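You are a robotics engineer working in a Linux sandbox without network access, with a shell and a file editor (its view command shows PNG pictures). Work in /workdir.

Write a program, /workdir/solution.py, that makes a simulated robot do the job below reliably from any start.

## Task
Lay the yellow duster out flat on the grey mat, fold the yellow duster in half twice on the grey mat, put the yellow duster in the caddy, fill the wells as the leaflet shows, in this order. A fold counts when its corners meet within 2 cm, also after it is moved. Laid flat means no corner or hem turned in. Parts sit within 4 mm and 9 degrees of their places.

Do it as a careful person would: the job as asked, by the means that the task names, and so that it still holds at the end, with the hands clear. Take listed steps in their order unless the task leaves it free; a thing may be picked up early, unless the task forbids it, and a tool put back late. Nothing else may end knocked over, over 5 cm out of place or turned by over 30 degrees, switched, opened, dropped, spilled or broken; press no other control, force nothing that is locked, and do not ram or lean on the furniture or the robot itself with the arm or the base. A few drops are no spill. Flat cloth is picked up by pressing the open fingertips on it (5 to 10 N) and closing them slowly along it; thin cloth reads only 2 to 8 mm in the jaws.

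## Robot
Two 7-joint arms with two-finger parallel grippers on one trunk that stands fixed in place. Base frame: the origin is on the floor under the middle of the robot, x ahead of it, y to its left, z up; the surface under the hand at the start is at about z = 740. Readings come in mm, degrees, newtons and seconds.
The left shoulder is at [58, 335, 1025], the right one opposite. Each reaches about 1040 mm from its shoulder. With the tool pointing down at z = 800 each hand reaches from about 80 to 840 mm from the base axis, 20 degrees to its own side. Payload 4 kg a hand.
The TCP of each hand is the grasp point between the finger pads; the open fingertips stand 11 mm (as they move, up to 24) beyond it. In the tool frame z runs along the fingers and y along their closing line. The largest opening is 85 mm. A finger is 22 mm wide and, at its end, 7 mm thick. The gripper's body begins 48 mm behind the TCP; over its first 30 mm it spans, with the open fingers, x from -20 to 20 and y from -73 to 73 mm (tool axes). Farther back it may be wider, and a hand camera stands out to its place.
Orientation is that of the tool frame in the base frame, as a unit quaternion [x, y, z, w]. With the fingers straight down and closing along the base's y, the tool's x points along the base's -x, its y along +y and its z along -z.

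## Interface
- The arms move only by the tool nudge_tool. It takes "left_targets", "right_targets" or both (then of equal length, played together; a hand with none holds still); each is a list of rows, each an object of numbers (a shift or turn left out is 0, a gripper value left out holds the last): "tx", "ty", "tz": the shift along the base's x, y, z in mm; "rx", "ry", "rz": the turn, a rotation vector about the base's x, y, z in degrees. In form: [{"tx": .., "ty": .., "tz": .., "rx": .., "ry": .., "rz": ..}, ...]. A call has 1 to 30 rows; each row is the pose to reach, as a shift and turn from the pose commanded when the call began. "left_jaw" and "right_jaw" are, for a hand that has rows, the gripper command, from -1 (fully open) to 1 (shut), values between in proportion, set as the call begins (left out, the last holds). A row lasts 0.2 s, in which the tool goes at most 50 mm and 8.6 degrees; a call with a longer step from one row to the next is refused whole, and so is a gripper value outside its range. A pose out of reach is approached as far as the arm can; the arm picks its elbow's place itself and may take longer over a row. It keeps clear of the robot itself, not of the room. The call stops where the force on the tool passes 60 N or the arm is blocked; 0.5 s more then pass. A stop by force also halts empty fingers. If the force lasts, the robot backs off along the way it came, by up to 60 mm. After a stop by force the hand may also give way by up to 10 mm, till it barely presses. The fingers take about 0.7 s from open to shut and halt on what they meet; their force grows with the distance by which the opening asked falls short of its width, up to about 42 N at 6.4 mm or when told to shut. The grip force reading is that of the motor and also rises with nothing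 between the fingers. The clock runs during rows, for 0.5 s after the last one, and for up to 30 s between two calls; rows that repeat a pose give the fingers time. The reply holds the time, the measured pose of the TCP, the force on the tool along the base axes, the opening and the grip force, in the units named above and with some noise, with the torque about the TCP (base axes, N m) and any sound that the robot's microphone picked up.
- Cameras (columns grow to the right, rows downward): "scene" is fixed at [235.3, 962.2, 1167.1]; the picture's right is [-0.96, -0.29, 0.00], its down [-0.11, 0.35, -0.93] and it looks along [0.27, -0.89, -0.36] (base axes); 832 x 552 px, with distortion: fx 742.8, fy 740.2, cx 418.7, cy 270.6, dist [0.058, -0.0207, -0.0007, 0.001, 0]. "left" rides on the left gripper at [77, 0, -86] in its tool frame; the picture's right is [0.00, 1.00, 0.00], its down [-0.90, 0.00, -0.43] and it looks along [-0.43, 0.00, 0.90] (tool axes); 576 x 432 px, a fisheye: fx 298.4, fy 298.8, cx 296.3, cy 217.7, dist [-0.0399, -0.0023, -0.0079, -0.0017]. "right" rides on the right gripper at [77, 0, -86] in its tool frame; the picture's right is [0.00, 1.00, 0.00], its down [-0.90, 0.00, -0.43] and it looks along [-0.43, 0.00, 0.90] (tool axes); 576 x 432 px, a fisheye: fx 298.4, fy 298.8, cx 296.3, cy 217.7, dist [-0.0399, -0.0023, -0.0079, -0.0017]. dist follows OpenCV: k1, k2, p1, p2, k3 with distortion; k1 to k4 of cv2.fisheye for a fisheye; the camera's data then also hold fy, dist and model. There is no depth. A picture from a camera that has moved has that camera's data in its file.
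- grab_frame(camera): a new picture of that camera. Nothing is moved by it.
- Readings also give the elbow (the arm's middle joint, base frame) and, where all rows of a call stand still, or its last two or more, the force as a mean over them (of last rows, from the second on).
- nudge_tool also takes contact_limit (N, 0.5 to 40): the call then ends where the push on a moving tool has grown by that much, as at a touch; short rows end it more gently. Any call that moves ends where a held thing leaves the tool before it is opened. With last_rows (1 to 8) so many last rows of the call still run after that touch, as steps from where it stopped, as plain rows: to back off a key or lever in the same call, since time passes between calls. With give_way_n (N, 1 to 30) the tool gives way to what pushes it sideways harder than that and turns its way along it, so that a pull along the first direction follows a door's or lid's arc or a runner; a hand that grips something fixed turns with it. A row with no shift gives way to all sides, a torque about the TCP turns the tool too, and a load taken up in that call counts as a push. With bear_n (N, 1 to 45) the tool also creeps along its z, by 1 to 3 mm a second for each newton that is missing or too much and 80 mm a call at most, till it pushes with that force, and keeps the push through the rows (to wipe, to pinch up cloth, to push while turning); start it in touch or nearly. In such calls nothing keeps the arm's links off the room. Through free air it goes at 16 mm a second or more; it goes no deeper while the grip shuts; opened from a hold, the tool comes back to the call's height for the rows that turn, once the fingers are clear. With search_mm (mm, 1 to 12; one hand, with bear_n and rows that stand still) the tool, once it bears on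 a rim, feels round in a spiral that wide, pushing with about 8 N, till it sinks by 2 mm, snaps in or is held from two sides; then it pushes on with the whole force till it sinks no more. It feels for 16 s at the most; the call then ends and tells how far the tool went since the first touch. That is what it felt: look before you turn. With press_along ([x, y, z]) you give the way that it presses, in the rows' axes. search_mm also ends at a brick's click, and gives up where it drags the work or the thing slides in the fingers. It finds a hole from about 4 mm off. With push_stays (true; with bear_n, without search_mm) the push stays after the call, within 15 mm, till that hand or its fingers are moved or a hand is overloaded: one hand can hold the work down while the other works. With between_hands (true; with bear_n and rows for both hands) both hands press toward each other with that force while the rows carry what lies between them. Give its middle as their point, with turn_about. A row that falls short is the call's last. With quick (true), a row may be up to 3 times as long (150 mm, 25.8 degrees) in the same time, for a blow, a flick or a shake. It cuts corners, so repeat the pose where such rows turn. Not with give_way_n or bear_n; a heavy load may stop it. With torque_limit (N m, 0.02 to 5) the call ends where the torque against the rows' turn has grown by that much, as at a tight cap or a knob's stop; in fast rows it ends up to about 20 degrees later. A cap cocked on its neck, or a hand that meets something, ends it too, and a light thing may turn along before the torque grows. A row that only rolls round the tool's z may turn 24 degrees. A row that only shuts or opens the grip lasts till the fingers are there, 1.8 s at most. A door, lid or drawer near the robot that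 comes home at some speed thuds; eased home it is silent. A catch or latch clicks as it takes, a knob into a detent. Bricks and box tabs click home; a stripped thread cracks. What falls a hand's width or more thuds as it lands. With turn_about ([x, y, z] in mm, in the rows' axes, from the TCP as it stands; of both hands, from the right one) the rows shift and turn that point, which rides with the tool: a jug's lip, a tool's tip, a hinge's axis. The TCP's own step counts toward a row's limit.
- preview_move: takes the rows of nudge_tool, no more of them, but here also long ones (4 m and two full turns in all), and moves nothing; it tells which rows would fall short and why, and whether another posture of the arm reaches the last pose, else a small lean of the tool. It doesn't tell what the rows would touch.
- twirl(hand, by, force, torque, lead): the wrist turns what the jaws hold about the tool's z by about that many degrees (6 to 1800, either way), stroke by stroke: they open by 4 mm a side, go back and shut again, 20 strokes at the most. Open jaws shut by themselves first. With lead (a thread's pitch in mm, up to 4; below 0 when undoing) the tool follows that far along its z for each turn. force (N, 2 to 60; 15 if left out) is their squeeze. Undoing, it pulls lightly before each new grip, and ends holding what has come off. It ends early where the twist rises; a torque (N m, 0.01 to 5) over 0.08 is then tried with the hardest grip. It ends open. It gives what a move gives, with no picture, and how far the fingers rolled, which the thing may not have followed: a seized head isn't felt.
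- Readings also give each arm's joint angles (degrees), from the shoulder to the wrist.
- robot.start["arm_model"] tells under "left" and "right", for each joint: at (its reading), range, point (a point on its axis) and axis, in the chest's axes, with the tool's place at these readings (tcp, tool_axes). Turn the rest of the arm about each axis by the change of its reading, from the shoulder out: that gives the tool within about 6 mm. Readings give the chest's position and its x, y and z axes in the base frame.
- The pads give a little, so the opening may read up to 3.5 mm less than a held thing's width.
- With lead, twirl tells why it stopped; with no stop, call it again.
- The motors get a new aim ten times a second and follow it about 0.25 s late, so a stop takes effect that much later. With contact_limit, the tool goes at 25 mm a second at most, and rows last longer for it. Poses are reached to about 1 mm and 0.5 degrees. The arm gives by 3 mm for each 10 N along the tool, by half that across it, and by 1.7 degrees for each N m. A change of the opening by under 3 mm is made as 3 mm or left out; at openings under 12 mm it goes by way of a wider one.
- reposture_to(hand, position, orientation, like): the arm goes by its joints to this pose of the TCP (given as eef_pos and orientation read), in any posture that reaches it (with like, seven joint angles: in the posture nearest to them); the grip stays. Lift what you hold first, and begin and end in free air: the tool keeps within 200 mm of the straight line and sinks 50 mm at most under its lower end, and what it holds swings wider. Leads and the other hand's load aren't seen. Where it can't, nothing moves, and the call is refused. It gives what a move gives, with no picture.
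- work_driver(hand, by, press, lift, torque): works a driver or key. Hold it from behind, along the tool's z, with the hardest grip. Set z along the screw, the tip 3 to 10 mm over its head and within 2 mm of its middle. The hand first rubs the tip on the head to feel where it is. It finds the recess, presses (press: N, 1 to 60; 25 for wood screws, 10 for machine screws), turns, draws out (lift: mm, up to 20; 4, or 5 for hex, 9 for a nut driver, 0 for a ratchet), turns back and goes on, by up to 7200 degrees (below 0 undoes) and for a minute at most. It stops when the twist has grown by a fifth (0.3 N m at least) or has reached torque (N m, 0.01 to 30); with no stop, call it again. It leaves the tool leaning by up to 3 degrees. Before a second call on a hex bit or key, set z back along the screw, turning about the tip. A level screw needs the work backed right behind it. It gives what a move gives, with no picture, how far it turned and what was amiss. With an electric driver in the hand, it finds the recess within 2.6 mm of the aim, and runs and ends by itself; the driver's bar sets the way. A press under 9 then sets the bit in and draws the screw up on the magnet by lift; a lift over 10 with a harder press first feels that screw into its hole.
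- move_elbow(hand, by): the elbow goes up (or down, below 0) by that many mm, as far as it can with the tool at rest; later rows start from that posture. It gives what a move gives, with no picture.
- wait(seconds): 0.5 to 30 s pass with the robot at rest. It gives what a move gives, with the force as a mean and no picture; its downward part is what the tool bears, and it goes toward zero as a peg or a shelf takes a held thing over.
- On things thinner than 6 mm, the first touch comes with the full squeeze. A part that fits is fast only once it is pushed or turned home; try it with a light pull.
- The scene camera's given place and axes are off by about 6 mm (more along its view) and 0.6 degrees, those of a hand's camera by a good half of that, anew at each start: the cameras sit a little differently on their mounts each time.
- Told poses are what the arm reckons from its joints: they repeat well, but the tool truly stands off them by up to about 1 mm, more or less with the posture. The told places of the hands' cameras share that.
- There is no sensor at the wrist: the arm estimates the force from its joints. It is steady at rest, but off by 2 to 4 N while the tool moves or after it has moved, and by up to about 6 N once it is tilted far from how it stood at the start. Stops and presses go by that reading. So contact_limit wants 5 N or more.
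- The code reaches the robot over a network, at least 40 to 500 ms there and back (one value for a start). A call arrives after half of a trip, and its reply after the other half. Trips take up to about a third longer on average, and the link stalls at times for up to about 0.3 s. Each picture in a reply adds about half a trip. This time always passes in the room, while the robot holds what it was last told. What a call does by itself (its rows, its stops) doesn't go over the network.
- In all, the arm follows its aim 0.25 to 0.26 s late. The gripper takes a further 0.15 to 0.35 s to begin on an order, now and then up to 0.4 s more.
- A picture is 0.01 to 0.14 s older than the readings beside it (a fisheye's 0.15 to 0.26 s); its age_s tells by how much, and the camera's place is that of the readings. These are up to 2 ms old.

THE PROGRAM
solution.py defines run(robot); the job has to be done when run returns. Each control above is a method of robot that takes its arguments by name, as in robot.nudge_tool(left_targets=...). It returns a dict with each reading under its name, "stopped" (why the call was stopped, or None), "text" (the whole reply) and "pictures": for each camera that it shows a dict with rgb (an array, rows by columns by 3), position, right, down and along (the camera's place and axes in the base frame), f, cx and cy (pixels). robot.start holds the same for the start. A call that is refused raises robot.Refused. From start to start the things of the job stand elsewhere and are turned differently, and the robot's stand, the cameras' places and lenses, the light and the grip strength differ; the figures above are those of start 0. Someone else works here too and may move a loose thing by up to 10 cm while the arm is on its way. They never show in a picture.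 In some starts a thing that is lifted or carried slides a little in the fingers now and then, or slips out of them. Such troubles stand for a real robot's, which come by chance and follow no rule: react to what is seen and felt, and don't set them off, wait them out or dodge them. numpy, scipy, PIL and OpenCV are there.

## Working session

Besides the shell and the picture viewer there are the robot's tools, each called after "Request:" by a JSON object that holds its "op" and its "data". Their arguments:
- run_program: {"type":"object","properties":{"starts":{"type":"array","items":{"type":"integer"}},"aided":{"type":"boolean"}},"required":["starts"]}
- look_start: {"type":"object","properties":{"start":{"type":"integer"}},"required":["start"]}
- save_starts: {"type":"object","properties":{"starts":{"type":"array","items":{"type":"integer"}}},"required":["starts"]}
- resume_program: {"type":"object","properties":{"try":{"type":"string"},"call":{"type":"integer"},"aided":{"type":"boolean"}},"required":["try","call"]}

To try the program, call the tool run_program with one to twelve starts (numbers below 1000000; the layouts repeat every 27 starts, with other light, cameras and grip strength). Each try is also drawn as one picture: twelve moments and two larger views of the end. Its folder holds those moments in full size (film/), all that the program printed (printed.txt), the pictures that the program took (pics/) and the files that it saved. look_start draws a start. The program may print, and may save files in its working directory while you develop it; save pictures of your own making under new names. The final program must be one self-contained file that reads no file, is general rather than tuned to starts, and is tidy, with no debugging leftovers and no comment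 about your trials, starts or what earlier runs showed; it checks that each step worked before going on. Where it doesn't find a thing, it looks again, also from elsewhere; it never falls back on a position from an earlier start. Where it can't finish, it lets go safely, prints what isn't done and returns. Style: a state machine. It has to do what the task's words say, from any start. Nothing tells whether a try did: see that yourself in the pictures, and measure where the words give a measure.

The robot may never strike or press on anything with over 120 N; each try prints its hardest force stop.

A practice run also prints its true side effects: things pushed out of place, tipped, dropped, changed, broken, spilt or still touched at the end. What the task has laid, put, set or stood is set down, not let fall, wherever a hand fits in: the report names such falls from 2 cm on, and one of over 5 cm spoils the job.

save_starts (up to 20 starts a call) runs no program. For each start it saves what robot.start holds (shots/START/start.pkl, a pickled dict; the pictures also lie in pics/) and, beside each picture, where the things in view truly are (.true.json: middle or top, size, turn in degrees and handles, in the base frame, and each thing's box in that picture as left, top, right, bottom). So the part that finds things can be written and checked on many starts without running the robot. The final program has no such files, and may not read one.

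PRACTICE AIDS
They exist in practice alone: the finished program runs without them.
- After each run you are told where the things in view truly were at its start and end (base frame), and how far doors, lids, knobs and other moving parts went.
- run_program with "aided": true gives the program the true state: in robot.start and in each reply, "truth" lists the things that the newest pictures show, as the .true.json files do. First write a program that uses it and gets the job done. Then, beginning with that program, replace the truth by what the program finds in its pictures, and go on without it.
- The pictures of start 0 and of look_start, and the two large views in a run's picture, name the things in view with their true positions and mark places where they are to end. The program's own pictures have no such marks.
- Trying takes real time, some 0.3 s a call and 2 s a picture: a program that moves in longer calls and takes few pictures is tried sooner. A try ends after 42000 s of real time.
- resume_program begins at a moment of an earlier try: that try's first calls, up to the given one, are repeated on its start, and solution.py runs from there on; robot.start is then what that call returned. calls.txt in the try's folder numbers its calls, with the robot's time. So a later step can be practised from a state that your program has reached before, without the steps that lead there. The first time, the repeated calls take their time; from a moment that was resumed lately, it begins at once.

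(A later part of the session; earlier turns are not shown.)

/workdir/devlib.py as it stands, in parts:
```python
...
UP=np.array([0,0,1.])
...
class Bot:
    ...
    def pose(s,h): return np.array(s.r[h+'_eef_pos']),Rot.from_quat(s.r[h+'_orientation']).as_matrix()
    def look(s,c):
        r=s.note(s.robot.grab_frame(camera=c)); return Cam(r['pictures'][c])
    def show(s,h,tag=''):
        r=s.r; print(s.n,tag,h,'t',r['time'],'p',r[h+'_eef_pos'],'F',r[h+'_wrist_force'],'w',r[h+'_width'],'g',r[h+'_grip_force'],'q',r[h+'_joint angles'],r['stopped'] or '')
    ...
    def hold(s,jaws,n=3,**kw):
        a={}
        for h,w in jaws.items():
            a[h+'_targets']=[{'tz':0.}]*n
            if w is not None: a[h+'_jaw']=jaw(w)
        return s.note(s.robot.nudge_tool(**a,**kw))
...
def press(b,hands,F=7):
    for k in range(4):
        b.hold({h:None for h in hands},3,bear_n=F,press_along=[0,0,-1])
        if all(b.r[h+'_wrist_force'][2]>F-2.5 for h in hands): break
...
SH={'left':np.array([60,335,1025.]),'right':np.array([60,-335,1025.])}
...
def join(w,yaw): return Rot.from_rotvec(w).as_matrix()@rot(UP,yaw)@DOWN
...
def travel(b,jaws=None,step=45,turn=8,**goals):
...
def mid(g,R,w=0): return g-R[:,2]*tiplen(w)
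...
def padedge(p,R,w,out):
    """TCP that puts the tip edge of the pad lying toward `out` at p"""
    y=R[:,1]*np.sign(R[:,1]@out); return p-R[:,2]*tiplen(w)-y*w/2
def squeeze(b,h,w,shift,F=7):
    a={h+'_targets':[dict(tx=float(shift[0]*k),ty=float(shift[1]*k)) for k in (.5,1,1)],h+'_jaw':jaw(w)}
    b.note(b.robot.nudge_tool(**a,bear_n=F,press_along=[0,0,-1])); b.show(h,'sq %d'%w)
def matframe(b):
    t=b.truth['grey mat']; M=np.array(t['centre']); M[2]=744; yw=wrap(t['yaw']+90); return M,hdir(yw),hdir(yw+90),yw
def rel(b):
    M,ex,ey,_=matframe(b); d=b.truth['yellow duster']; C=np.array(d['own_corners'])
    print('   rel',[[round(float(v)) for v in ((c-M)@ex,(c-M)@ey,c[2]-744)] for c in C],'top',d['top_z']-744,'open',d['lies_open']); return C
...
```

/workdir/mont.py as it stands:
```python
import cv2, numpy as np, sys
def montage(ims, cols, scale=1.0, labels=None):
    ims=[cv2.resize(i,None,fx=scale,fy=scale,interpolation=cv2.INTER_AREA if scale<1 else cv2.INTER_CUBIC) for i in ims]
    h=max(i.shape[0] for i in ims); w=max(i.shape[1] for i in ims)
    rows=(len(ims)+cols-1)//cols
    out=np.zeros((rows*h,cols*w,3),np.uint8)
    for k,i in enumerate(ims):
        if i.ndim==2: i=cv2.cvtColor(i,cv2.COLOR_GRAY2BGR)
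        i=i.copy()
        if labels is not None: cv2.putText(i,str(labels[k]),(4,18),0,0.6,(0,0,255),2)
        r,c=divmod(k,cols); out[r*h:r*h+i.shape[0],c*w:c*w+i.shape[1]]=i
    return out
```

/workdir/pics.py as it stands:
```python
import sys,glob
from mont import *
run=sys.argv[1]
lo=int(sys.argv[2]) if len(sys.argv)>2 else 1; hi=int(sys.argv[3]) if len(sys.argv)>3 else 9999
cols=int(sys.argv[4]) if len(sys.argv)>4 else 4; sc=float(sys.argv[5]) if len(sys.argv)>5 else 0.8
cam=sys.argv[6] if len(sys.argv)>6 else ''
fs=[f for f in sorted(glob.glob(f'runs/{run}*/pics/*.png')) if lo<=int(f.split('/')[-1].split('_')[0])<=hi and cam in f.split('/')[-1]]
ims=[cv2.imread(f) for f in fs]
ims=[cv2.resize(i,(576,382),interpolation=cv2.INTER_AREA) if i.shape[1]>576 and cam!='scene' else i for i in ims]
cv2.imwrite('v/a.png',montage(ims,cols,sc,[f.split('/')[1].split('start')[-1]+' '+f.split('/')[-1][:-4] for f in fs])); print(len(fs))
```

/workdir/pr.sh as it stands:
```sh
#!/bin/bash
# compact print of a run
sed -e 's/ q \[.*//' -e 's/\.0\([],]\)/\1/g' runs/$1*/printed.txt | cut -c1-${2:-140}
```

View /workdir/v/a.png

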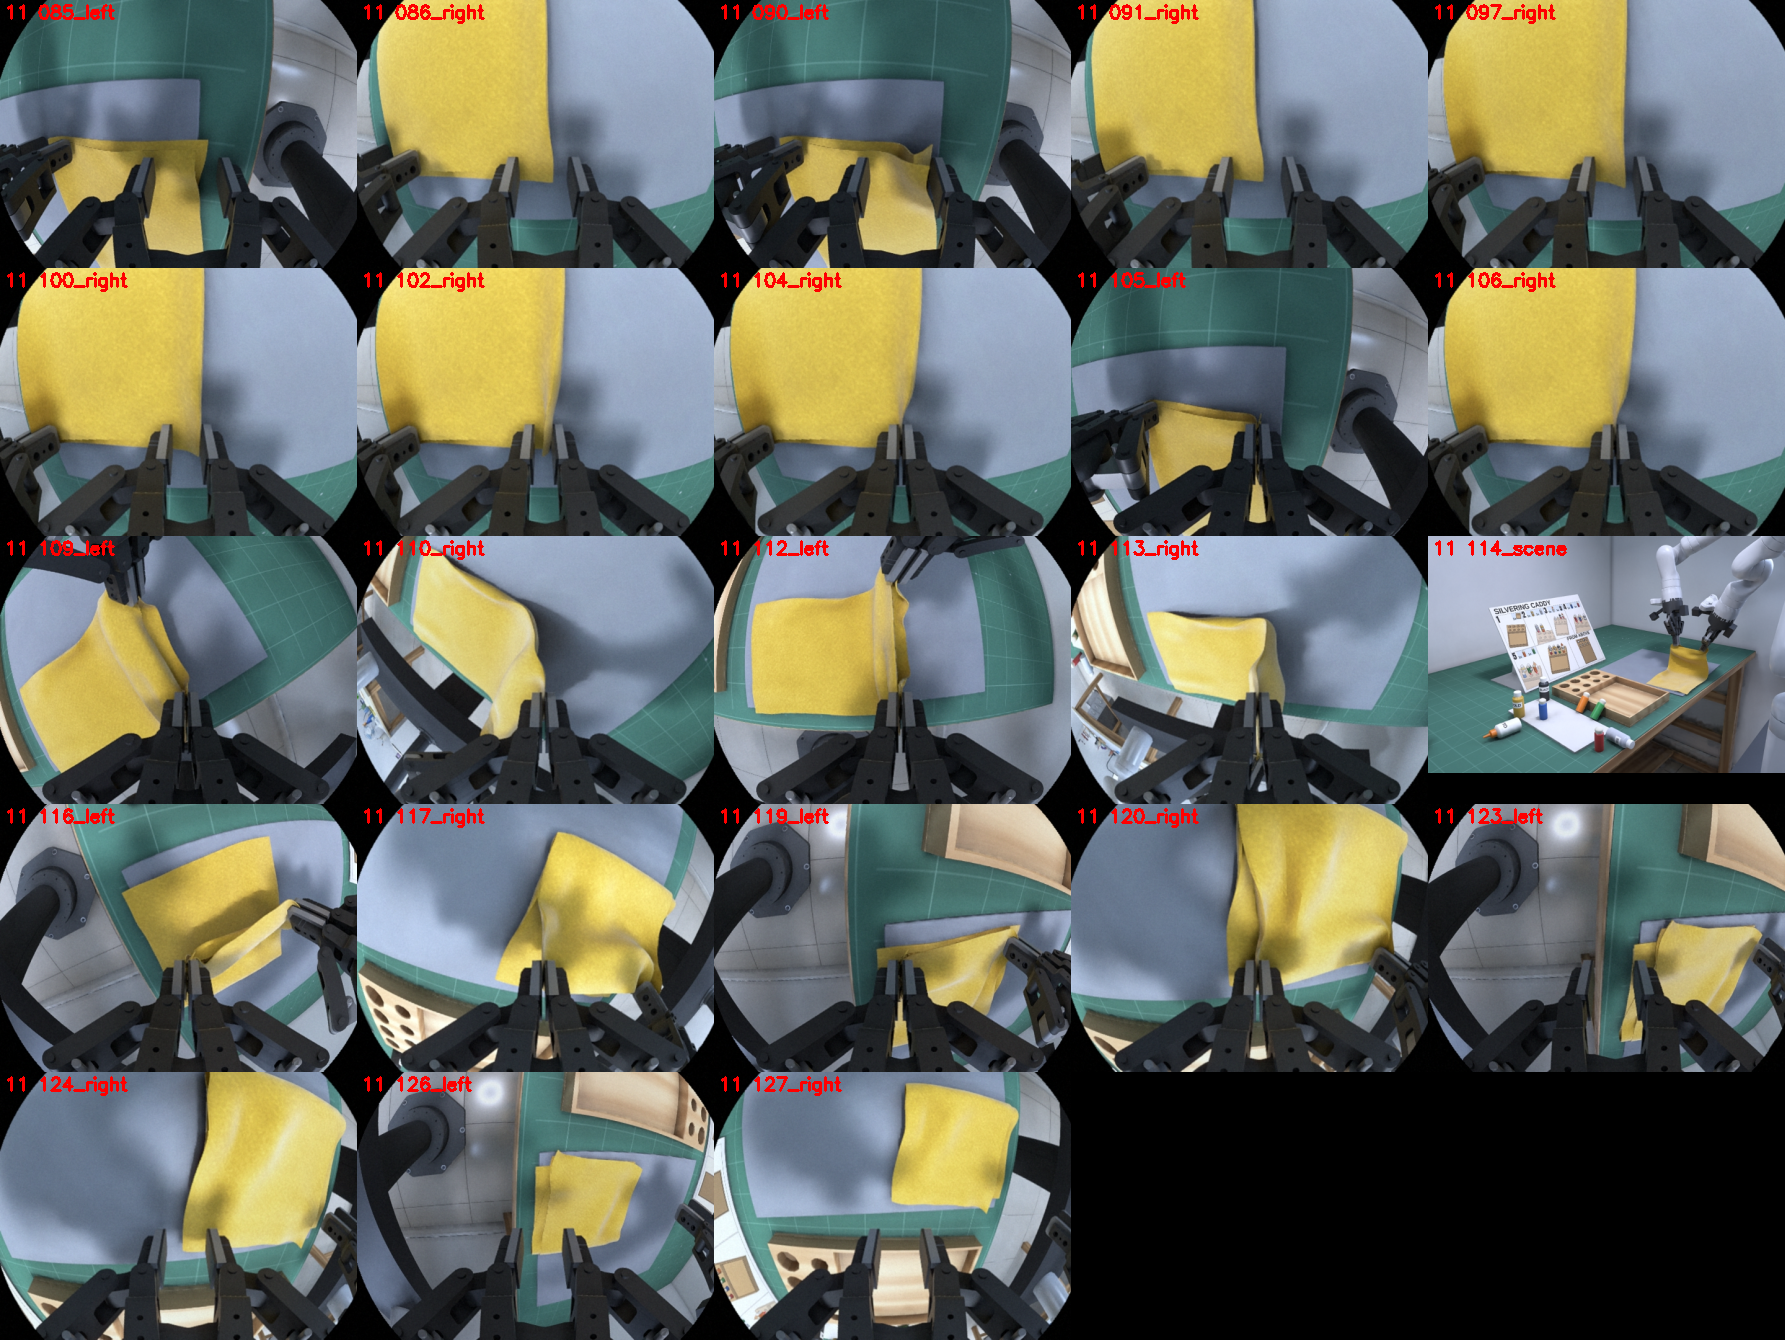

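```bash
cd /workdir; cat > solution.py <<'EOF'
import sys; sys.path.insert(0,'/workdir')
from devlib import *
def run(robot):
    b=Bot(robot); b.hold({'left':None},1); b.look('left')
    M,ex,ey,yw=matframe(b); C=rel(b)
    P=lambda x,y,z=0: M+ex*x+ey*y+UP*z
    T=lambda yaw,lx,ly: join(np.radians(-lx*ey+ly*ex),yw+yaw)
    lam=10; z0=7*np.sin(np.radians(lam))
    RL=T(90,10,-6); RR=T(270,0,4)
    atl=lambda x,z,w=44: (padedge(P(-180+x,-119,z+z0-4),RL,w,-ex),RL)
    atr=lambda z,w: (padedge(P(-58,-121,z),RR,w,-ex),RR)
    travel(b,right=atr(120,30),jaws={'right':30})
    travel(b,left=atl(-15,60),jaws={'left':44})
    b.go(left=atl(-15,-.5),right=atr(40,30),step=12); b.show('left'); b.look('left'); b.look('right')
    b.go(left=atl(-1,-.3),step=1.5)
    b.go(left=[atl(2,4),atl(14,17)],step=1.5); b.look('left'); rel(b)
    for w in (28,14,0):
        b.go(left=atl(16,17,w),step=3,jaws={'left':w})
    b.look('left'); rel(b)
    b.go(left=atl(18,9,0),step=3); b.look('right')
    b.go(right=atr(1.5,30),step=8)
    for w in (22,13,0):
        b.go(right=atr(1.5 if w else 3,w),step=2,jaws={'right':w}); b.show('right')
    for h in SH: b.show(h); b.look(h)
    C=rel(b); assert b.r['right_width']>1
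    def at(y,z,yaw,l,r,xl=-160,xr=-63):
        A=T(yaw,*l); B=T(360-yaw,*r)
        return (mid(P(xl,y,z),A),A),(mid(P(xr,y,z),B),B)
    def go(*S,**k):
        b.go(left=[s[0] for s in S],right=[s[1] for s in S],step=12,turn=6,**k); b.look('left'); b.look('right'); rel(b)
        for h in SH: b.show(h)
    go(at(-105,45,115,(15,-15),(-10,10)),at(-65,80,150,(22,-15),(-15,12)),at(-10,100,180,(25,-15),(-15,12)))
    go(at(55,85,215,(22,-15),(-12,8)),at(110,50,250,(15,-12),(-10,0)))
    go(at(143,24,270,(15,-8),(-12,0),-164,-62),at(147,10,270,(15,-8),(-12,0),-167,-59))
    go(at(147,10,270,(15,-8),(-12,0),-173,-53),jaws={h:16 for h in SH})
    go(at(147,14,270,(15,-8),(-10,0),-198,-28),at(147,100,270,(15,-8),(-6,0),-200,-25))
EOF
```

```text
(no output)
```

Request:
{"op": "resume_program", "data": {"try": "057_start11", "call": 59, "aided": true}}

```text
start 11: the program crashed; ended at 119 s after 22 calls; force stops 0; side effects: sk cloth is still touched; picture: runs/060_start11/film.png
truly, at the start (base frame, mm): yellow duster middle [735.0, -456.0, 741.0], its own corners [[940.0, -536.0, 741.0], [815.0, -261.0, 742.0], [538.0, -385.0, 741.0], [680.0, -540.0, 749.0]], 98% lying open; grey mat top [595.0, -100.0, 744.0], turned -86.0 degrees; caddy top [531.0, 220.0, 746.0], turned -90.0 degrees; caddy middle [580.0, 220.0, 755.0], turned -90.0 degrees; silver paint bottle middle [399.0, 395.0, 755.0], turned -94.0 degrees; gold paint bottle middle [690.0, 477.0, 783.0], turned -159.0 degrees; black paint bottle middle [715.0, 368.0, 783.0], turned -123.0 degrees; white glue bottle middle [648.0, 558.0, 757.0], turned -7.0 degrees; red paint dauber middle [423.0, 445.0, 770.0], turned -60.0 degrees; blue paint dauber middle [628.0, 443.0,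 776.0], turned 170.0 degrees; green paint dauber middle [520.0, 338.0, 769.0], turned 103.0 degrees; orange paint dauber middle [580.0, 337.0, 770.0], turned 56.0 degrees; grey mat middle [595.0, -100.0, 742.0], turned -86.0 degrees; bottle board middle [595.0, 422.0, 743.0], turned -93.0 degrees
truly, at the end (base frame, mm): yellow duster middle [481.0, -93.0, 747.0], its own corners [[442.0, -245.0, 754.0], [403.0, 47.0, 745.0], [402.0, 51.0, 745.0], [438.0, -236.0, 777.0]], 51% lying open; grey mat top [597.0, -100.0, 744.0], turned -86.0 degrees; caddy top [531.0, 220.0, 746.0], turned -90.0 degrees; caddy middle [580.0, 220.0, 755.0], turned -90.0 degrees; silver paint bottle middle [399.0, 395.0, 755.0], turned -94.0 degrees; gold paint bottle middle [690.0, 477.0, 783.0], turned -159.0 degrees; black paint bottle middle [715.0, 368.0, 783.0], turned -123.0 degrees; white glue bottle middle [648.0, 558.0, 757.0], turned -7.0 degrees; red paint dauber middle [423.0, 445.0, 770.0], turned -60.0 degrees; blue paint dauber middle [628.0, 443.0, 776.0], turned 170.0 degrees; green paint dauber middle [520.0, 338.0, 769.0], turned 103.0 degrees; orange paint dauber middle [580.0, 337.0, 770.0], turned 56.0 degrees; grey mat middle [597.0, -100.0, 742.0], turned -86.0 degrees
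   rel [[-188, -140, 0], [-183, 160, 1], [-186, 164, 2], [-181, -133, 2]] top 16.0 open 0.53
5  left t 96.6 p [426.0, -229.5, 767.1] F [0.9, 0.9, 3.6] w 44.1 g 0.1 q [59.3, 57.7, -0.3, 67.0, 8.8, 45.5, 21.1] 
   rel [[-170, -138, 9], [-183, 160, 1], [-186, 164, 2], [-173, -127, 25]] top 29.0 open 0.52
   rel [[-167, -133, 16], [-183, 160, 1], [-186, 164, 1], [-170, -121, 39]] top 39.0 open 0.51
18  right t 115.1 p [557.4, -225.3, 770.5] F [0.6, -1.4, 2.2] w 22.5 g 0.0 q [-1.5, 47.6, -18.0, 93.2, 14.4, 41.1, 72.2] 
19  right t 116.5 p [553.0, -225.4, 770.5] F [0.6, 1.2, 4.0] w 13.2 g 0.1 q [-1.6, 47.2, -18.0, 94.3, 14.5, 40.3, 72.1] 
20  right t 118.0 p [546.0, -226.7, 770.1] F [1.9, 0.4, 2.7] w 0.0 g 28.4 q [-1.9, 46.7, -18.2, 95.5, 14.4, 39.8, 72.2] 
20  left t 118.0 p [437.3, -229.4, 776.1] F [0.8, -1.2, 6.4] w 2.4 g 38.8 q [58.7, 58.1, -0.3, 64.3, 9.0, 48.4, 21.5] 
21  right t 118.0 p [546.0, -226.7, 770.1] F [1.9, 0.4, 2.7] w 0.0 g 28.4 q [-1.9, 46.7, -18.2, 95.5, 14.4, 39.8, 72.2] 
   rel [[-165, -134, 10], [-183, 160, 1], [-184, 164, 1], [-168, -125, 33]] top 33.0 open 0.51
Traceback (most recent call last):
  File "solution.py", line 25, in run
    C=rel(b); assert b.r['right_width']>1
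                     ^^^^^^^^^^^^^^^^^^^^
AssertionError
```

```bash
cd /workdir; bash pr.sh 060 ; python pics.py 060_start11 84 999 5 0.62
```

```text
   rel [[-188, -140, 0], [-183, 160, 1], [-186, 164, 2], [-181, -133, 2]] top 16.0 open 0.53
5  left t 96.6 p [426, -229.5, 767.1] F [0.9, 0.9, 3.6] w 44.1 g 0.1
   rel [[-170, -138, 9], [-183, 160, 1], [-186, 164, 2], [-173, -127, 25]] top 29.0 open 0.52
   rel [[-167, -133, 16], [-183, 160, 1], [-186, 164, 1], [-170, -121, 39]] top 39.0 open 0.51
18  right t 115.1 p [557.4, -225.3, 770.5] F [0.6, -1.4, 2.2] w 22.5 g 0.0
19  right t 116.5 p [553, -225.4, 770.5] F [0.6, 1.2, 4] w 13.2 g 0.1
20  right t 118.0 p [546, -226.7, 770.1] F [1.9, 0.4, 2.7] w 0.0 g 28.4
20  left t 118.0 p [437.3, -229.4, 776.1] F [0.8, -1.2, 6.4] w 2.4 g 38.8
21  right t 118.0 p [546, -226.7, 770.1] F [1.9, 0.4, 2.7] w 0.0 g 28.4
   rel [[-165, -134, 10], [-183, 160, 1], [-184, 164, 1], [-168, -125, 33]] top 33.0 open 0.51
Traceback (most recent call last):
  File "solution.py", line 25, in run
    C=rel(b); assert b.r['right_width']>1
                     ^^^^^^^^^^^^^^^^^^^^
AssertionError
7
```

View /workdir/v/a.png

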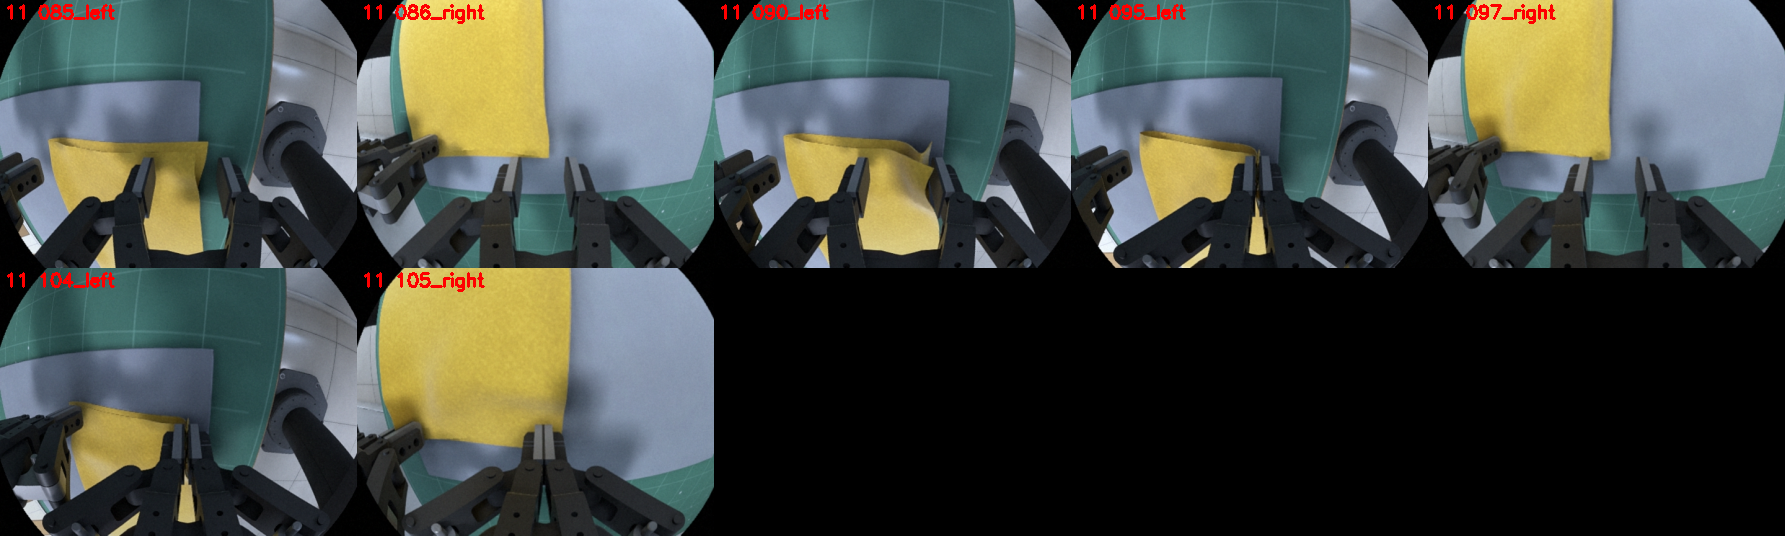

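```bash
cd /workdir; cat > solution.py <<'EOF'
import sys; sys.path.insert(0,'/workdir')
from devlib import *
def run(robot):
    b=Bot(robot); b.hold({'left':None},1); b.look('left')
    M,ex,ey,yw=matframe(b); C=rel(b)
    P=lambda x,y,z=0: M+ex*x+ey*y+UP*z
    T=lambda yaw,lx,ly: join(np.radians(-lx*ey+ly*ex),yw+yaw)
    lam=10; z0=7*np.sin(np.radians(lam))
    RL=T(90,10,-3); RR=T(270,-4,2)
    atl=lambda x,z,w=44: (padedge(P(-180+x,-119,z+z0-4),RL,w,-ex),RL)
    atr=lambda z,w: (padedge(P(-67,-118,z),RR,w,-ex),RR)
    travel(b,right=atr(120,38),jaws={'right':38})
    travel(b,left=atl(-15,60),jaws={'left':44})
    b.go(left=atl(-13,-.3),right=atr(50,38),step=12); b.show('left'); b.look('left'); b.look('right')
    b.go(left=[atl(-7,-.3),atl(-3,4.5)],step=1.5); b.look('left'); rel(b)
    b.go(left=[atl(13,19)],step=1.5); b.look('left'); rel(b)
    for w in (28,14,0):
        b.go(left=atl(15,18,w),step=3,jaws={'left':w})
    b.look('left'); rel(b)
    b.go(left=atl(16,11,0),step=3); b.look('right')
    b.go(right=atr(3,38),step=8); press(b,['right'],5); b.show('right'); b.look('right')
    w=38
    for w1 in (30,22,13):
        squeeze(b,'right',w1,-ex*(w-w1)/2,5); w=w1
    b.go(right=(b.pose('right')[0]+UP*1.2-ex*6,None),jaws={'right':0},step=2)
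    for h in SH: b.show(h); b.look(h)
    C=rel(b); assert b.r['right_width']>1
    def at(y,z,yaw,l,r,xl=-162,xr=-70):
        A=T(yaw,*l); B=T(360-yaw,*r)
        return (mid(P(xl,y,z),A),A),(mid(P(xr,y,z),B),B)
    def go(*S,**k):
        b.go(left=[s[0] for s in S],right=[s[1] for s in S],step=12,turn=6,**k); b.look('left'); b.look('right'); rel(b)
        for h in SH: b.show(h)
    go(at(-105,45,115,(15,-15),(-10,10)),at(-65,80,150,(22,-15),(-15,12)),at(-10,100,180,(25,-15),(-15,12)))
    go(at(55,85,215,(22,-15),(-12,8)),at(110,50,250,(15,-12),(-10,0)))
    go(at(141,24,270,(15,-8),(-12,0),-166,-70),at(145,10,270,(15,-8),(-12,0),-168,-68))
    go(at(145,10,270,(15,-8),(-12,0),-174,-62),jaws={h:16 for h in SH})
    go(at(145,14,270,(15,-8),(-10,0),-198,-28),at(145,100,270,(15,-8),(-6,0),-200,-25))
EOF
```

```text
(no output)
```

Request:
{"op": "resume_program", "data": {"try": "057_start11", "call": 59, "aided": true}}

```text
start 11: the program ran to its end; ended at 140 s after 41 calls; force stops 0; side effects: none; picture: runs/061_start11/film.png
truly, at the start (base frame, mm): yellow duster middle [735.0, -456.0, 741.0], its own corners [[940.0, -536.0, 741.0], [815.0, -261.0, 742.0], [538.0, -385.0, 741.0], [680.0, -540.0, 749.0]], 98% lying open; grey mat top [595.0, -100.0, 744.0], turned -86.0 degrees; caddy top [531.0, 220.0, 746.0], turned -90.0 degrees; caddy middle [580.0, 220.0, 755.0], turned -90.0 degrees; silver paint bottle middle [399.0, 395.0, 755.0], turned -94.0 degrees; gold paint bottle middle [690.0, 477.0, 783.0], turned -159.0 degrees; black paint bottle middle [715.0, 368.0, 783.0], turned -123.0 degrees; white glue bottle middle [648.0, 558.0, 757.0], turned -7.0 degrees; red paint dauber middle [423.0, 445.0, 770.0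], turned -60.0 degrees; blue paint dauber middle [628.0, 443.0, 776.0], turned 170.0 degrees; green paint dauber middle [520.0, 338.0, 769.0], turned 103.0 degrees; orange paint dauber middle [580.0, 337.0, 770.0], turned 56.0 degrees; grey mat middle [595.0, -100.0, 742.0], turned -86.0 degrees; bottle board middle [595.0, 422.0, 743.0], turned -93.0 degrees
truly, at the end (base frame, mm): yellow duster middle [480.0, -8.0, 750.0], its own corners [[452.0, -22.0, 748.0], [401.0, 47.0, 745.0], [401.0, 48.0, 746.0], [420.0, 52.0, 753.0]], 24% lying open; grey mat top [595.0, -100.0, 744.0], turned -86.0 degrees; caddy top [531.0, 220.0, 746.0], turned -90.0 degrees; caddy middle [580.0, 220.0, 755.0], turned -90.0 degrees; silver paint bottle middle [399.0, 395.0, 755.0], turned -94.0 degrees; gold paint bottle middle [690.0, 477.0, 783.0], turned -159.0 degrees; black paint bottle middle [715.0, 368.0, 783.0], turned -123.0 degrees; white glue bottle middle [648.0, 558.0, 757.0], turned -7.0 degrees; red paint dauber middle [423.0, 445.0, 770.0], turned -60.0 degrees; blue paint dauber middle [628.0, 443.0, 776.0], turned 170.0 degrees; green paint dauber middle [520.0, 338.0, 769.0], turned 103.0 degrees; orange paint dauber middle [580.0, 337.0, 770.0], turned 56.0 degrees; grey mat middle [595.0, -100.0, 742.0], turned -86.0 degrees; caddy leaflet middle [908.0, 171.0, 873.0], turned -87.0 degrees; bottle board middle [595.0, 422.0, 743.0], turned -93.0 degrees
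 right t 115.5 p [557.9, -222.1, 768.4] F [-0.2, -0.7, 4.7] w 38.4 g 0.4 q [0.2, 49.7, -17.7, 88.6, 14.7, 47.3, 71.6] 
21 sq 30 right t 117.3 p [557.0, -221.9, 768.6] F [5.5, -0.6, 4.3] w 30.9 g 1.9 q [0.6, 49.4, -17.4, 89.0, 15.0, 46.9, 71.2] 
22 sq 22 right t 118.6 p [552.8, -222.4, 769.2] F [4.9, -0.3, 4.8] w 21.9 g 0.4 q [0.5, 49.0, -17.4, 89.9, 14.9, 46.5, 70.9] 
23 sq 13 right t 120.0 p [547.2, -222.1, 769.4] F [3.1, 1.6, 5.2] w 13.2 g 3.9 q [0.4, 48.7, -17.6, 90.6, 14.8, 46.5, 70.9] 
24  left t 122.0 p [435.9, -228.9, 776.0] F [2.0, -1.2, 1.6] w 1.5 g 38.7 q [59.5, 59.5, 0.1, 60.7, 9.4, 53.0, 21.2] 
25  right t 122.0 p [540.8, -222.4, 769.9] F [2.0, -0.5, 2.6] w 9.6 g 34.4 q [0.2, 48.0, -17.7, 92.3, 14.8, 45.3, 70.7] 
   rel [[-185, -139, 1], [-183, 160, 1], [-184, 162, 1], [-166, -122, 20]] top 20.0 open 0.51
   rel [[-169, -17, 14], [-183, 160, 1], [-183, 160, 2], [-164, -8, 111]] top 116.0 open 0.36
29  left t 126.7 p [424.0, -115.9, 865.3] F [2.1, -0.8, 1.4] w 1.5 g 38.5 q [80.0, 36.8, 32.1, 105.7, -15.3, 16.7, -47.7] 
29  right t 126.7 p [530.4, -120.6, 864.1] F [0.0, 0.3, 0.3] w 2.4 g 7.0 q [13.8, 46.1, -2.2, 74.8, -14.1, 71.9, -5.6] 
   rel [[-151, 68, 3], [-183, 160, 1], [-183, 161, 2], [-164, 115, 60]] top 70.0 open 0.27
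32  left t 130.8 p [419.3, 2.7, 815.7] F [2.8, -1.3, 1.3] w 1.5 g 39.0 q [63.4, 34.3, 26.8, 117.8, -47.0, 16.5, -73.6] 
32  right t 130.8 p [521.7, 5.3, 817.9] F [-1.3, -1.4, -1.7] w 2.4 g 6.8 q [41.9, 54.6, 19.2, 65.1, -21.0, 72.5, -87.0] 
   rel [[-140, 88, 6], [-183, 160, 1], [-183, 161, 2], [-169, 150, 22]] top 32.0 open 0.24
35  left t 133.6 p [412.0, 36.7, 779.2] F [5.1, -0.8, 3.8] w 1.5 g 38.8 q [64.2, 38.6, 28.7, 121.6, -60.4, 13.3, -79.6] 
35  right t 133.6 p [520.4, 40.3, 777.5] F [-4.8, -2.9, 1.3] w 2.7 g 8.9 q [44.5, 62.2, 22.5, 57.2, -26.2, 76.0, -108.1] 
   rel [[-136, 88, 5], [-183, 160, 1], [-183, 161, 2], [-168, 158, 9]] top 32.0 open 0.24
38  left t 135.8 p [403.0, 34.6, 775.6] F [2.5, -0.3, 0.9] w 15.6 g 0.0 q [64.2, 38.6, 27.7, 122.2, -61.0, 12.9, -79.3] 
38  right t 135.8 p [529.7, 41.2, 777.8] F [-0.4, 0.0, -0.7] w 15.9 g 0.2 q [43.8, 62.9, 22.5, 55.5, -26.2, 76.5, -108.0] 
   rel [[-137, 88, 4], [-183, 160, 1], [-183, 161, 2], [-164, 164, 9]] top 31.0 open 0.24
41  left t 139.5 p [378.7, 33.8, 867.9] F [2.0, -0.5, 0.1] w 15.6 g 0.1 q [86.1, 29.6, 53.4, 121.3, -41.5, 29.2, -99.4] 
41  right t 139.5 p [562.3, 42.1, 867.6] F [0.0, -0.3, -2.5] w 15.9 g 0.1 q [43.7, 57.0, 24.7, 50.2, -23.6, 81.9, -110.3]
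```

```bash
cd /workdir; bash pr.sh 061 ; python pics.py 061_start11 84 999 5 0.62
```

```text
   rel [[-188, -140, 0], [-183, 160, 1], [-186, 164, 2], [-181, -133, 2]] top 16.0 open 0.53
5  left t 97.8 p [427.6, -230.2, 766.6] F [1.8, -0.1, 1.6] w 44.1 g 0.1
   rel [[-183, -140, 7], [-183, 160, 1], [-186, 164, 2], [-180, -133, 6]] top 16.0 open 0.53
   rel [[-171, -138, 15], [-183, 160, 1], [-186, 164, 1], [-170, -132, 18]] top 18.0 open 0.52
   rel [[-186, -138, 4], [-183, 160, 1], [-186, 164, 1], [-167, -123, 27]] top 27.0 open 0.53
19  right t 115.5 p [557.9, -222.1, 768.4] F [-0.2, -0.7, 4.7] w 38.4 g 0.4
21 sq 30 right t 117.3 p [557, -221.9, 768.6] F [5.5, -0.6, 4.3] w 30.9 g 1.9
22 sq 22 right t 118.6 p [552.8, -222.4, 769.2] F [4.9, -0.3, 4.8] w 21.9 g 0.4
23 sq 13 right t 120.0 p [547.2, -222.1, 769.4] F [3.1, 1.6, 5.2] w 13.2 g 3.9
24  left t 122.0 p [435.9, -228.9, 776] F [2, -1.2, 1.6] w 1.5 g 38.7
25  right t 122.0 p [540.8, -222.4, 769.9] F [2, -0.5, 2.6] w 9.6 g 34.4
   rel [[-185, -139, 1], [-183, 160, 1], [-184, 162, 1], [-166, -122, 20]] top 20.0 open 0.51
   rel [[-169, -17, 14], [-183, 160, 1], [-183, 160, 2], [-164, -8, 111]] top 116.0 open 0.36
29  left t 126.7 p [424, -115.9, 865.3] F [2.1, -0.8, 1.4] w 1.5 g 38.5
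29  right t 126.7 p [530.4, -120.6, 864.1] F [0, 0.3, 0.3] w 2.4 g 7.0
   rel [[-151, 68, 3], [-183, 160, 1], [-183, 161, 2], [-164, 115, 60]] top 70.0 open 0.27
32  left t 130.8 p [419.3, 2.7, 815.7] F [2.8, -1.3, 1.3] w 1.5 g 39.0
32  right t 130.8 p [521.7, 5.3, 817.9] F [-1.3, -1.4, -1.7] w 2.4 g 6.8
   rel [[-140, 88, 6], [-183, 160, 1], [-183, 161, 2], [-169, 150, 22]] top 32.0 open 0.24
35  left t 133.6 p [412, 36.7, 779.2] F [5.1, -0.8, 3.8] w 1.5 g 38.8
35  right t 133.6 p [520.4, 40.3, 777.5] F [-4.8, -2.9, 1.3] w 2.7 g 8.9
   rel [[-136, 88, 5], [-183, 160, 1], [-183, 161, 2], [-168, 158, 9]] top 32.0 open 0.24
38  left t 135.8 p [403, 34.6, 775.6] F [2.5, -0.3, 0.9] w 15.6 g 0.0
38  right t 135.8 p [529.7, 41.2, 777.8] F [-0.4, 0, -0.7] w 15.9 g 0.2
   rel [[-137, 88, 4], [-183, 160, 1], [-183, 161, 2], [-164, 164, 9]] top 31.0 open 0.24
41  left t 139.5 p [378.7, 33.8, 867.9] F [2, -0.5, 0.1] w 15.6 g 0.1
41  right t 139.5 p [562.3, 42.1, 867.6] F [0, -0.3, -2.5] w 15.9 g 0.1
19
```

View /workdir/v/a.png

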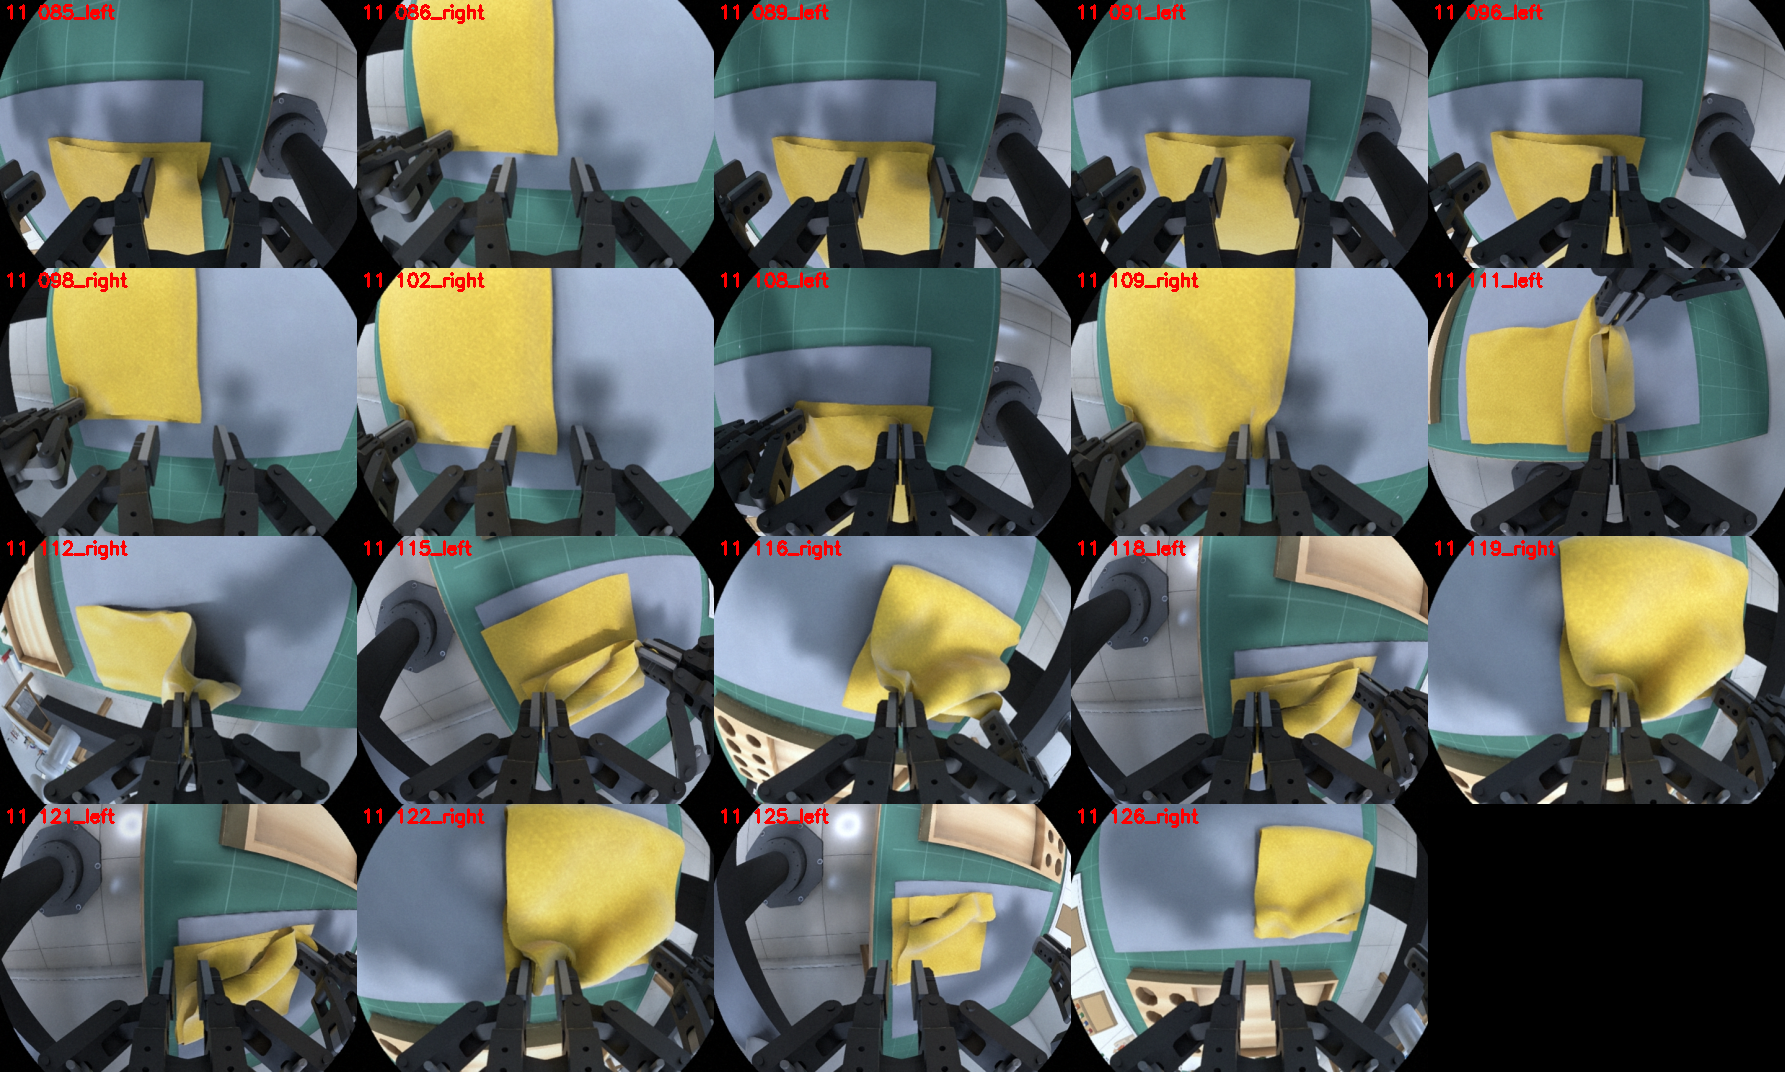

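```bash
cd /workdir; cat > solution.py <<'EOF'
import sys; sys.path.insert(0,'/workdir')
from devlib import *
def trap(b,h,w,d,F=5):
    for w1 in np.linspace(w,13,int(np.ceil((w-13)/6))+1)[1:]:
        squeeze(b,h,w1,d*(w-w1)/2,F); w=w1
    b.go(**{h:(b.pose(h)[0]+UP*.8+d*5,None)},jaws={h:0},step=2); b.hold({h:0},1)
def run(robot):
    b=Bot(robot); b.hold({'left':None},1); b.look('left')
    M,ex,ey,yw=matframe(b); C=rel(b)
    P=lambda x,y,z=0: M+ex*x+ey*y+UP*z
    T=lambda yaw,lx,ly: join(np.radians(-lx*ey+ly*ex),yw+yaw)
    RR=T(270,-4,2)
    def atl(x,z,lam,w): R=T(90,lam,0); return padedge(P(-180+x,-119,z+7*np.sin(np.radians(lam))-4),R,w,-ex),R
    atr=lambda z,w: (padedge(P(-62,-118,z),RR,w,-ex),RR)
    travel(b,right=atr(120,34),jaws={'right':34})
    travel(b,left=atl(-15,60,14,32),jaws={'left':32})
    b.go(left=atl(-13,-.3,14,32),right=atr(50,34),step=12); b.show('left'); b.look('left')
    b.go(left=[atl(-1,-.3,14,32),atl(-.5,4.5,14,32),atl(2,5,12,32)],step=1.5); b.look('left'); rel(b)
    b.go(left=[atl(3,4.5,4,26)],step=1.5,turn=3,jaws={'left':26}); press(b,['left'],4); b.look('left'); rel(b)
    trap(b,'left',26,ex); b.look('left'); rel(b)
    b.go(left=(b.pose('left')[0]+UP*4,T(90,8,-3)),step=3); b.look('right')
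    b.go(right=atr(3,34),step=8); press(b,['right'],5); b.show('right'); b.look('right')
    trap(b,'right',34,-ex)
    for h in SH: b.show(h); b.look(h)
    C=rel(b); assert b.r['right_width']>1
    X={h:(b.pose(h)[0]+b.pose(h)[1][:,2]*24.2-M)@ex for h in SH}; print(X)
    def at(y,z,yaw,l,r,xl=4,xr=-4):
        A=T(yaw,*l); B=T(360-yaw,*r)
        return (mid(P(X['left']+xl,y,z),A),A),(mid(P(X['right']+xr,y,z),B),B)
    def go(*S,**k):
        b.go(left=[s[0] for s in S],right=[s[1] for s in S],step=12,turn=6,**k); b.look('left'); b.look('right'); rel(b)
        for h in SH: b.show(h)
    go(at(-105,45,115,(15,-15),(-10,10)),at(-65,80,150,(22,-15),(-15,12)),at(-10,100,180,(25,-15),(-15,12)))
    go(at(55,85,215,(22,-15),(-12,8)),at(110,50,250,(15,-12),(-10,0)))
    go(at(141,24,270,(15,-8),(-12,0),0,-4),at(145,10,270,(15,-8),(-12,0),-2,-4))
    go(at(145,10,270,(15,-8),(-12,0),-8,2),jaws={h:16 for h in SH})
    go(at(145,14,270,(15,-8),(-10,0),-38,36),at(145,100,270,(15,-8),(-6,0),-40,38))
EOF
```

```text
(no output)
```

Request:
{"op": "resume_program", "data": {"try": "057_start11", "call": 59, "aided": true}}

```text
start 11: the program ran to its end; ended at 144 s after 45 calls; force stops 0; side effects: none; picture: runs/062_start11/film.png
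truly, at the start (base frame, mm): yellow duster middle [735.0, -456.0, 741.0], its own corners [[940.0, -536.0, 741.0], [815.0, -261.0, 742.0], [538.0, -385.0, 741.0], [680.0, -540.0, 749.0]], 98% lying open; grey mat top [595.0, -100.0, 744.0], turned -86.0 degrees; caddy top [531.0, 220.0, 746.0], turned -90.0 degrees; caddy middle [580.0, 220.0, 755.0], turned -90.0 degrees; silver paint bottle middle [399.0, 395.0, 755.0], turned -94.0 degrees; gold paint bottle middle [690.0, 477.0, 783.0], turned -159.0 degrees; black paint bottle middle [715.0, 368.0, 783.0], turned -123.0 degrees; white glue bottle middle [648.0, 558.0, 757.0], turned -7.0 degrees; red paint dauber middle [423.0, 445.0, 770.0], turned -60.0 degrees; blue paint dauber middle [628.0, 443.0, 776.0], turned 170.0 degrees; green paint dauber middle [520.0, 338.0, 769.0], turned 103.0 degrees; orange paint dauber middle [580.0, 337.0, 770.0], turned 56.0 degrees; grey mat middle [595.0, -100.0, 742.0], turned -86.0 degrees; bottle board middle [595.0, 422.0, 743.0], turned -93.0 degrees
truly, at the end (base frame, mm): yellow duster middle [476.0, -16.0, 748.0], its own corners [[385.0, 38.0, 750.0], [400.0, 43.0, 744.0], [401.0, 42.0, 746.0], [418.0, 63.0, 755.0]], 28% lying open; grey mat top [595.0, -101.0, 744.0], turned -86.0 degrees; caddy top [531.0, 220.0, 746.0], turned -90.0 degrees; caddy middle [580.0, 220.0, 755.0], turned -90.0 degrees; silver paint bottle middle [399.0, 395.0, 755.0], turned -94.0 degrees; gold paint bottle middle [690.0, 477.0, 783.0], turned -159.0 degrees; black paint bottle middle [715.0, 368.0, 783.0], turned -123.0 degrees; white glue bottle middle [648.0, 558.0, 757.0], turned -7.0 degrees; red paint dauber middle [423.0, 445.0, 770.0], turned -60.0 degrees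; blue paint dauber middle [628.0, 443.0, 776.0], turned 170.0 degrees; green paint dauber middle [520.0, 338.0, 769.0], turned 103.0 degrees; orange paint dauber middle [580.0, 337.0, 770.0], turned 56.0 degrees; grey mat middle [595.0, -101.0, 742.0], turned -86.0 degrees; caddy leaflet middle [908.0, 171.0, 873.0], turned -87.0 degrees; bottle board middle [595.0, 422.0, 743.0], turned -93.0 degrees
48.6, 71.7] 
24 sq 23 right t 119.9 p [560.4, -221.1, 769.1] F [10.0, -1.4, 4.6] w 24.3 g 1.6 q [0.3, 49.9, -17.6, 87.8, 14.6, 48.1, 71.6] 
25 sq 18 right t 121.2 p [557.4, -221.8, 769.4] F [10.5, -0.4, 2.8] w 18.9 g 1.1 q [0.4, 49.9, -17.6, 87.6, 14.5, 48.8, 71.6] 
26 sq 13 right t 122.6 p [555.0, -222.5, 770.3] F [10.5, -0.7, 4.2] w 13.2 g 2.8 q [0.2, 49.8, -17.8, 87.8, 14.3, 49.1, 71.6] 
28  left t 125.4 p [444.8, -230.4, 770.2] F [-7.6, 2.3, -1.2] w 8.4 g 38.8 q [58.6, 60.7, -0.4, 59.0, 9.8, 53.4, 21.7] 
29  right t 125.4 p [551.2, -222.0, 772.0] F [13.5, 1.0, 6.2] w 6.3 g 16.6 q [-0.2, 49.8, -18.2, 87.7, 13.9, 49.9, 72.0] 
   rel [[-163, -138, 9], [-184, 157, 1], [-185, 159, 1], [-161, -131, 13]] top 18.0 open 0.49
{'left': np.float64(-154.70936028682954), 'right': np.float64(-54.460634145735)}
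   rel [[-123, -8, 114], [-184, 157, 1], [-185, 157, 2], [-134, -8, 118]] top 118.0 open 0.35
33  left t 130.1 p [445.2, -112.2, 866.8] F [9.3, -1.7, -0.7] w 8.7 g 38.3 q [74.9, 36.3, 28.7, 106.2, -16.8, 13.3, -43.6] 
33  right t 130.1 p [533.9, -117.2, 861.8] F [-5.7, -1.0, -0.3] w 2.1 g 38.5 q [15.2, 48.0, -1.4, 71.2, -13.1, 75.1, -6.9] 
   rel [[-199, 107, 43], [-184, 157, 1], [-184, 157, 2], [-146, 122, 62]] top 64.0 open 0.29
36  left t 134.3 p [430.1, 3.1, 818.5] F [8.2, -1.3, 0.9] w 8.1 g 38.5 q [62.3, 34.5, 27.0, 116.9, -47.6, 16.8, -72.1] 
36  right t 134.3 p [532.9, 6.5, 817.8] F [-6.4, -0.1, -0.9] w 2.1 g 38.8 q [41.6, 56.5, 19.7, 60.9, -20.6, 75.3, -87.9] 
   rel [[-195, 144, 36], [-184, 157, 1], [-185, 157, 2], [-151, 159, 21]] top 37.0 open 0.27
39  left t 136.9 p [425.4, 36.5, 778.2] F [12.9, -1.9, 1.7] w 8.1 g 38.5 q [60.7, 38.7, 25.8, 120.3, -57.7, 12.1, -80.7] 
39  right t 136.9 p [527.9, 41.3, 776.1] F [-8.9, -0.9, -1.0] w 2.1 g 39.1 q [43.7, 63.3, 22.2, 54.9, -26.1, 77.2, -108.0] 
   rel [[-191, 138, 38], [-184, 157, 0], [-184, 156, 1], [-160, 177, 13]] top 38.0 open 0.27
42  left t 139.2 p [408.4, 35.4, 774.2] F [0.5, -0.7, 0.4] w 15.9 g 0.0 q [61.9, 38.8, 26.5, 120.9, -57.2, 14.2, -81.9] 
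42  right t 139.2 p [545.0, 37.9, 779.1] F [-1.0, 0.1, -2.8] w 15.9 g 0.1 q [42.8, 63.9, 22.8, 52.6, -25.8, 77.6, -108.4] 
   rel [[-200, 153, 6], [-184, 157, 0], [-184, 156, 2], [-165, 176, 11]] top 19.0 open 0.28
45  left t 142.8 p [383.8, 34.9, 867.5] F [1.2, -0.8, -0.2] w 15.9 g 0.0 q [84.0, 29.2, 51.2, 121.1, -40.1, 28.2, -99.8] 
45  right t 142.8 p [571.5, 44.1, 868.5] F [1.7, 1.0, -1.1] w 15.9 g 0.0 q [42.8, 58.6, 24.5, 46.2, -23.4, 84.1, -110.9]
```

```bash
cd /workdir; bash pr.sh 062 | head -22; python pics.py 062_start11 84 999 5 0.62
```

```text
   rel [[-188, -140, 0], [-183, 160, 1], [-186, 164, 2], [-181, -133, 2]] top 16.0 open 0.53
5  left t 96.6 p [421.8, -231.1, 767.8] F [0.9, 0.4, 3] w 32.1 g 0.1
   rel [[-178, -141, 7], [-183, 160, 1], [-186, 164, 2], [-178, -132, 13]] top 16.0 open 0.52
   rel [[-176, -140, 5], [-183, 160, 0], [-186, 164, 2], [-175, -131, 11]] top 16.0 open 0.52
12 sq 21 left t 106.0 p [439, -230.5, 768.8] F [-1.3, -0.7, 5.3] w 21.3 g 0.7
13 sq 17 left t 107.4 p [442.6, -230.4, 768.8] F [-1.1, -0.2, 5.5] w 17.1 g 0.0
14 sq 13 left t 108.7 p [445.1, -229.5, 769.1] F [-0.1, -0.2, 5.1] w 12.9 g 2.0
   rel [[-160, -138, 8], [-183, 158, 1], [-186, 161, 1], [-157, -131, 12]] top 17.0 open 0.49
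21  right t 116.8 p [561.2, -221.1, 768.9] F [2.4, 0.1, 4.4] w 34.5 g 0.1
23 sq 28 right t 118.5 p [561.8, -221.1, 769] F [7.7, 1, 5.6] w 28.8 g 2.0
24 sq 23 right t 119.9 p [560.4, -221.1, 769.1] F [10, -1.4, 4.6] w 24.3 g 1.6
25 sq 18 right t 121.2 p [557.4, -221.8, 769.4] F [10.5, -0.4, 2.8] w 18.9 g 1.1
26 sq 13 right t 122.6 p [555, -222.5, 770.3] F [10.5, -0.7, 4.2] w 13.2 g 2.8
28  left t 125.4 p [444.8, -230.4, 770.2] F [-7.6, 2.3, -1.2] w 8.4 g 38.8
29  right t 125.4 p [551.2, -222, 772] F [13.5, 1, 6.2] w 6.3 g 16.6
   rel [[-163, -138, 9], [-184, 157, 1], [-185, 159, 1], [-161, -131, 13]] top 18.0 open 0.49
{'left': np.float64(-154.70936028682954), 'right': np.float64(-54.460634145735)}
   rel [[-123, -8, 114], [-184, 157, 1], [-185, 157, 2], [-134, -8, 118]] top 118.0 open 0.35
33  left t 130.1 p [445.2, -112.2, 866.8] F [9.3, -1.7, -0.7] w 8.7 g 38.3
33  right t 130.1 p [533.9, -117.2, 861.8] F [-5.7, -1, -0.3] w 2.1 g 38.5
   rel [[-199, 107, 43], [-184, 157, 1], [-184, 157, 2], [-146, 122, 62]] top 64.0 open 0.29
36  left t 134.3 p [430.1, 3.1, 818.5] F [8.2, -1.3, 0.9] w 8.1 g 38.5
18
```

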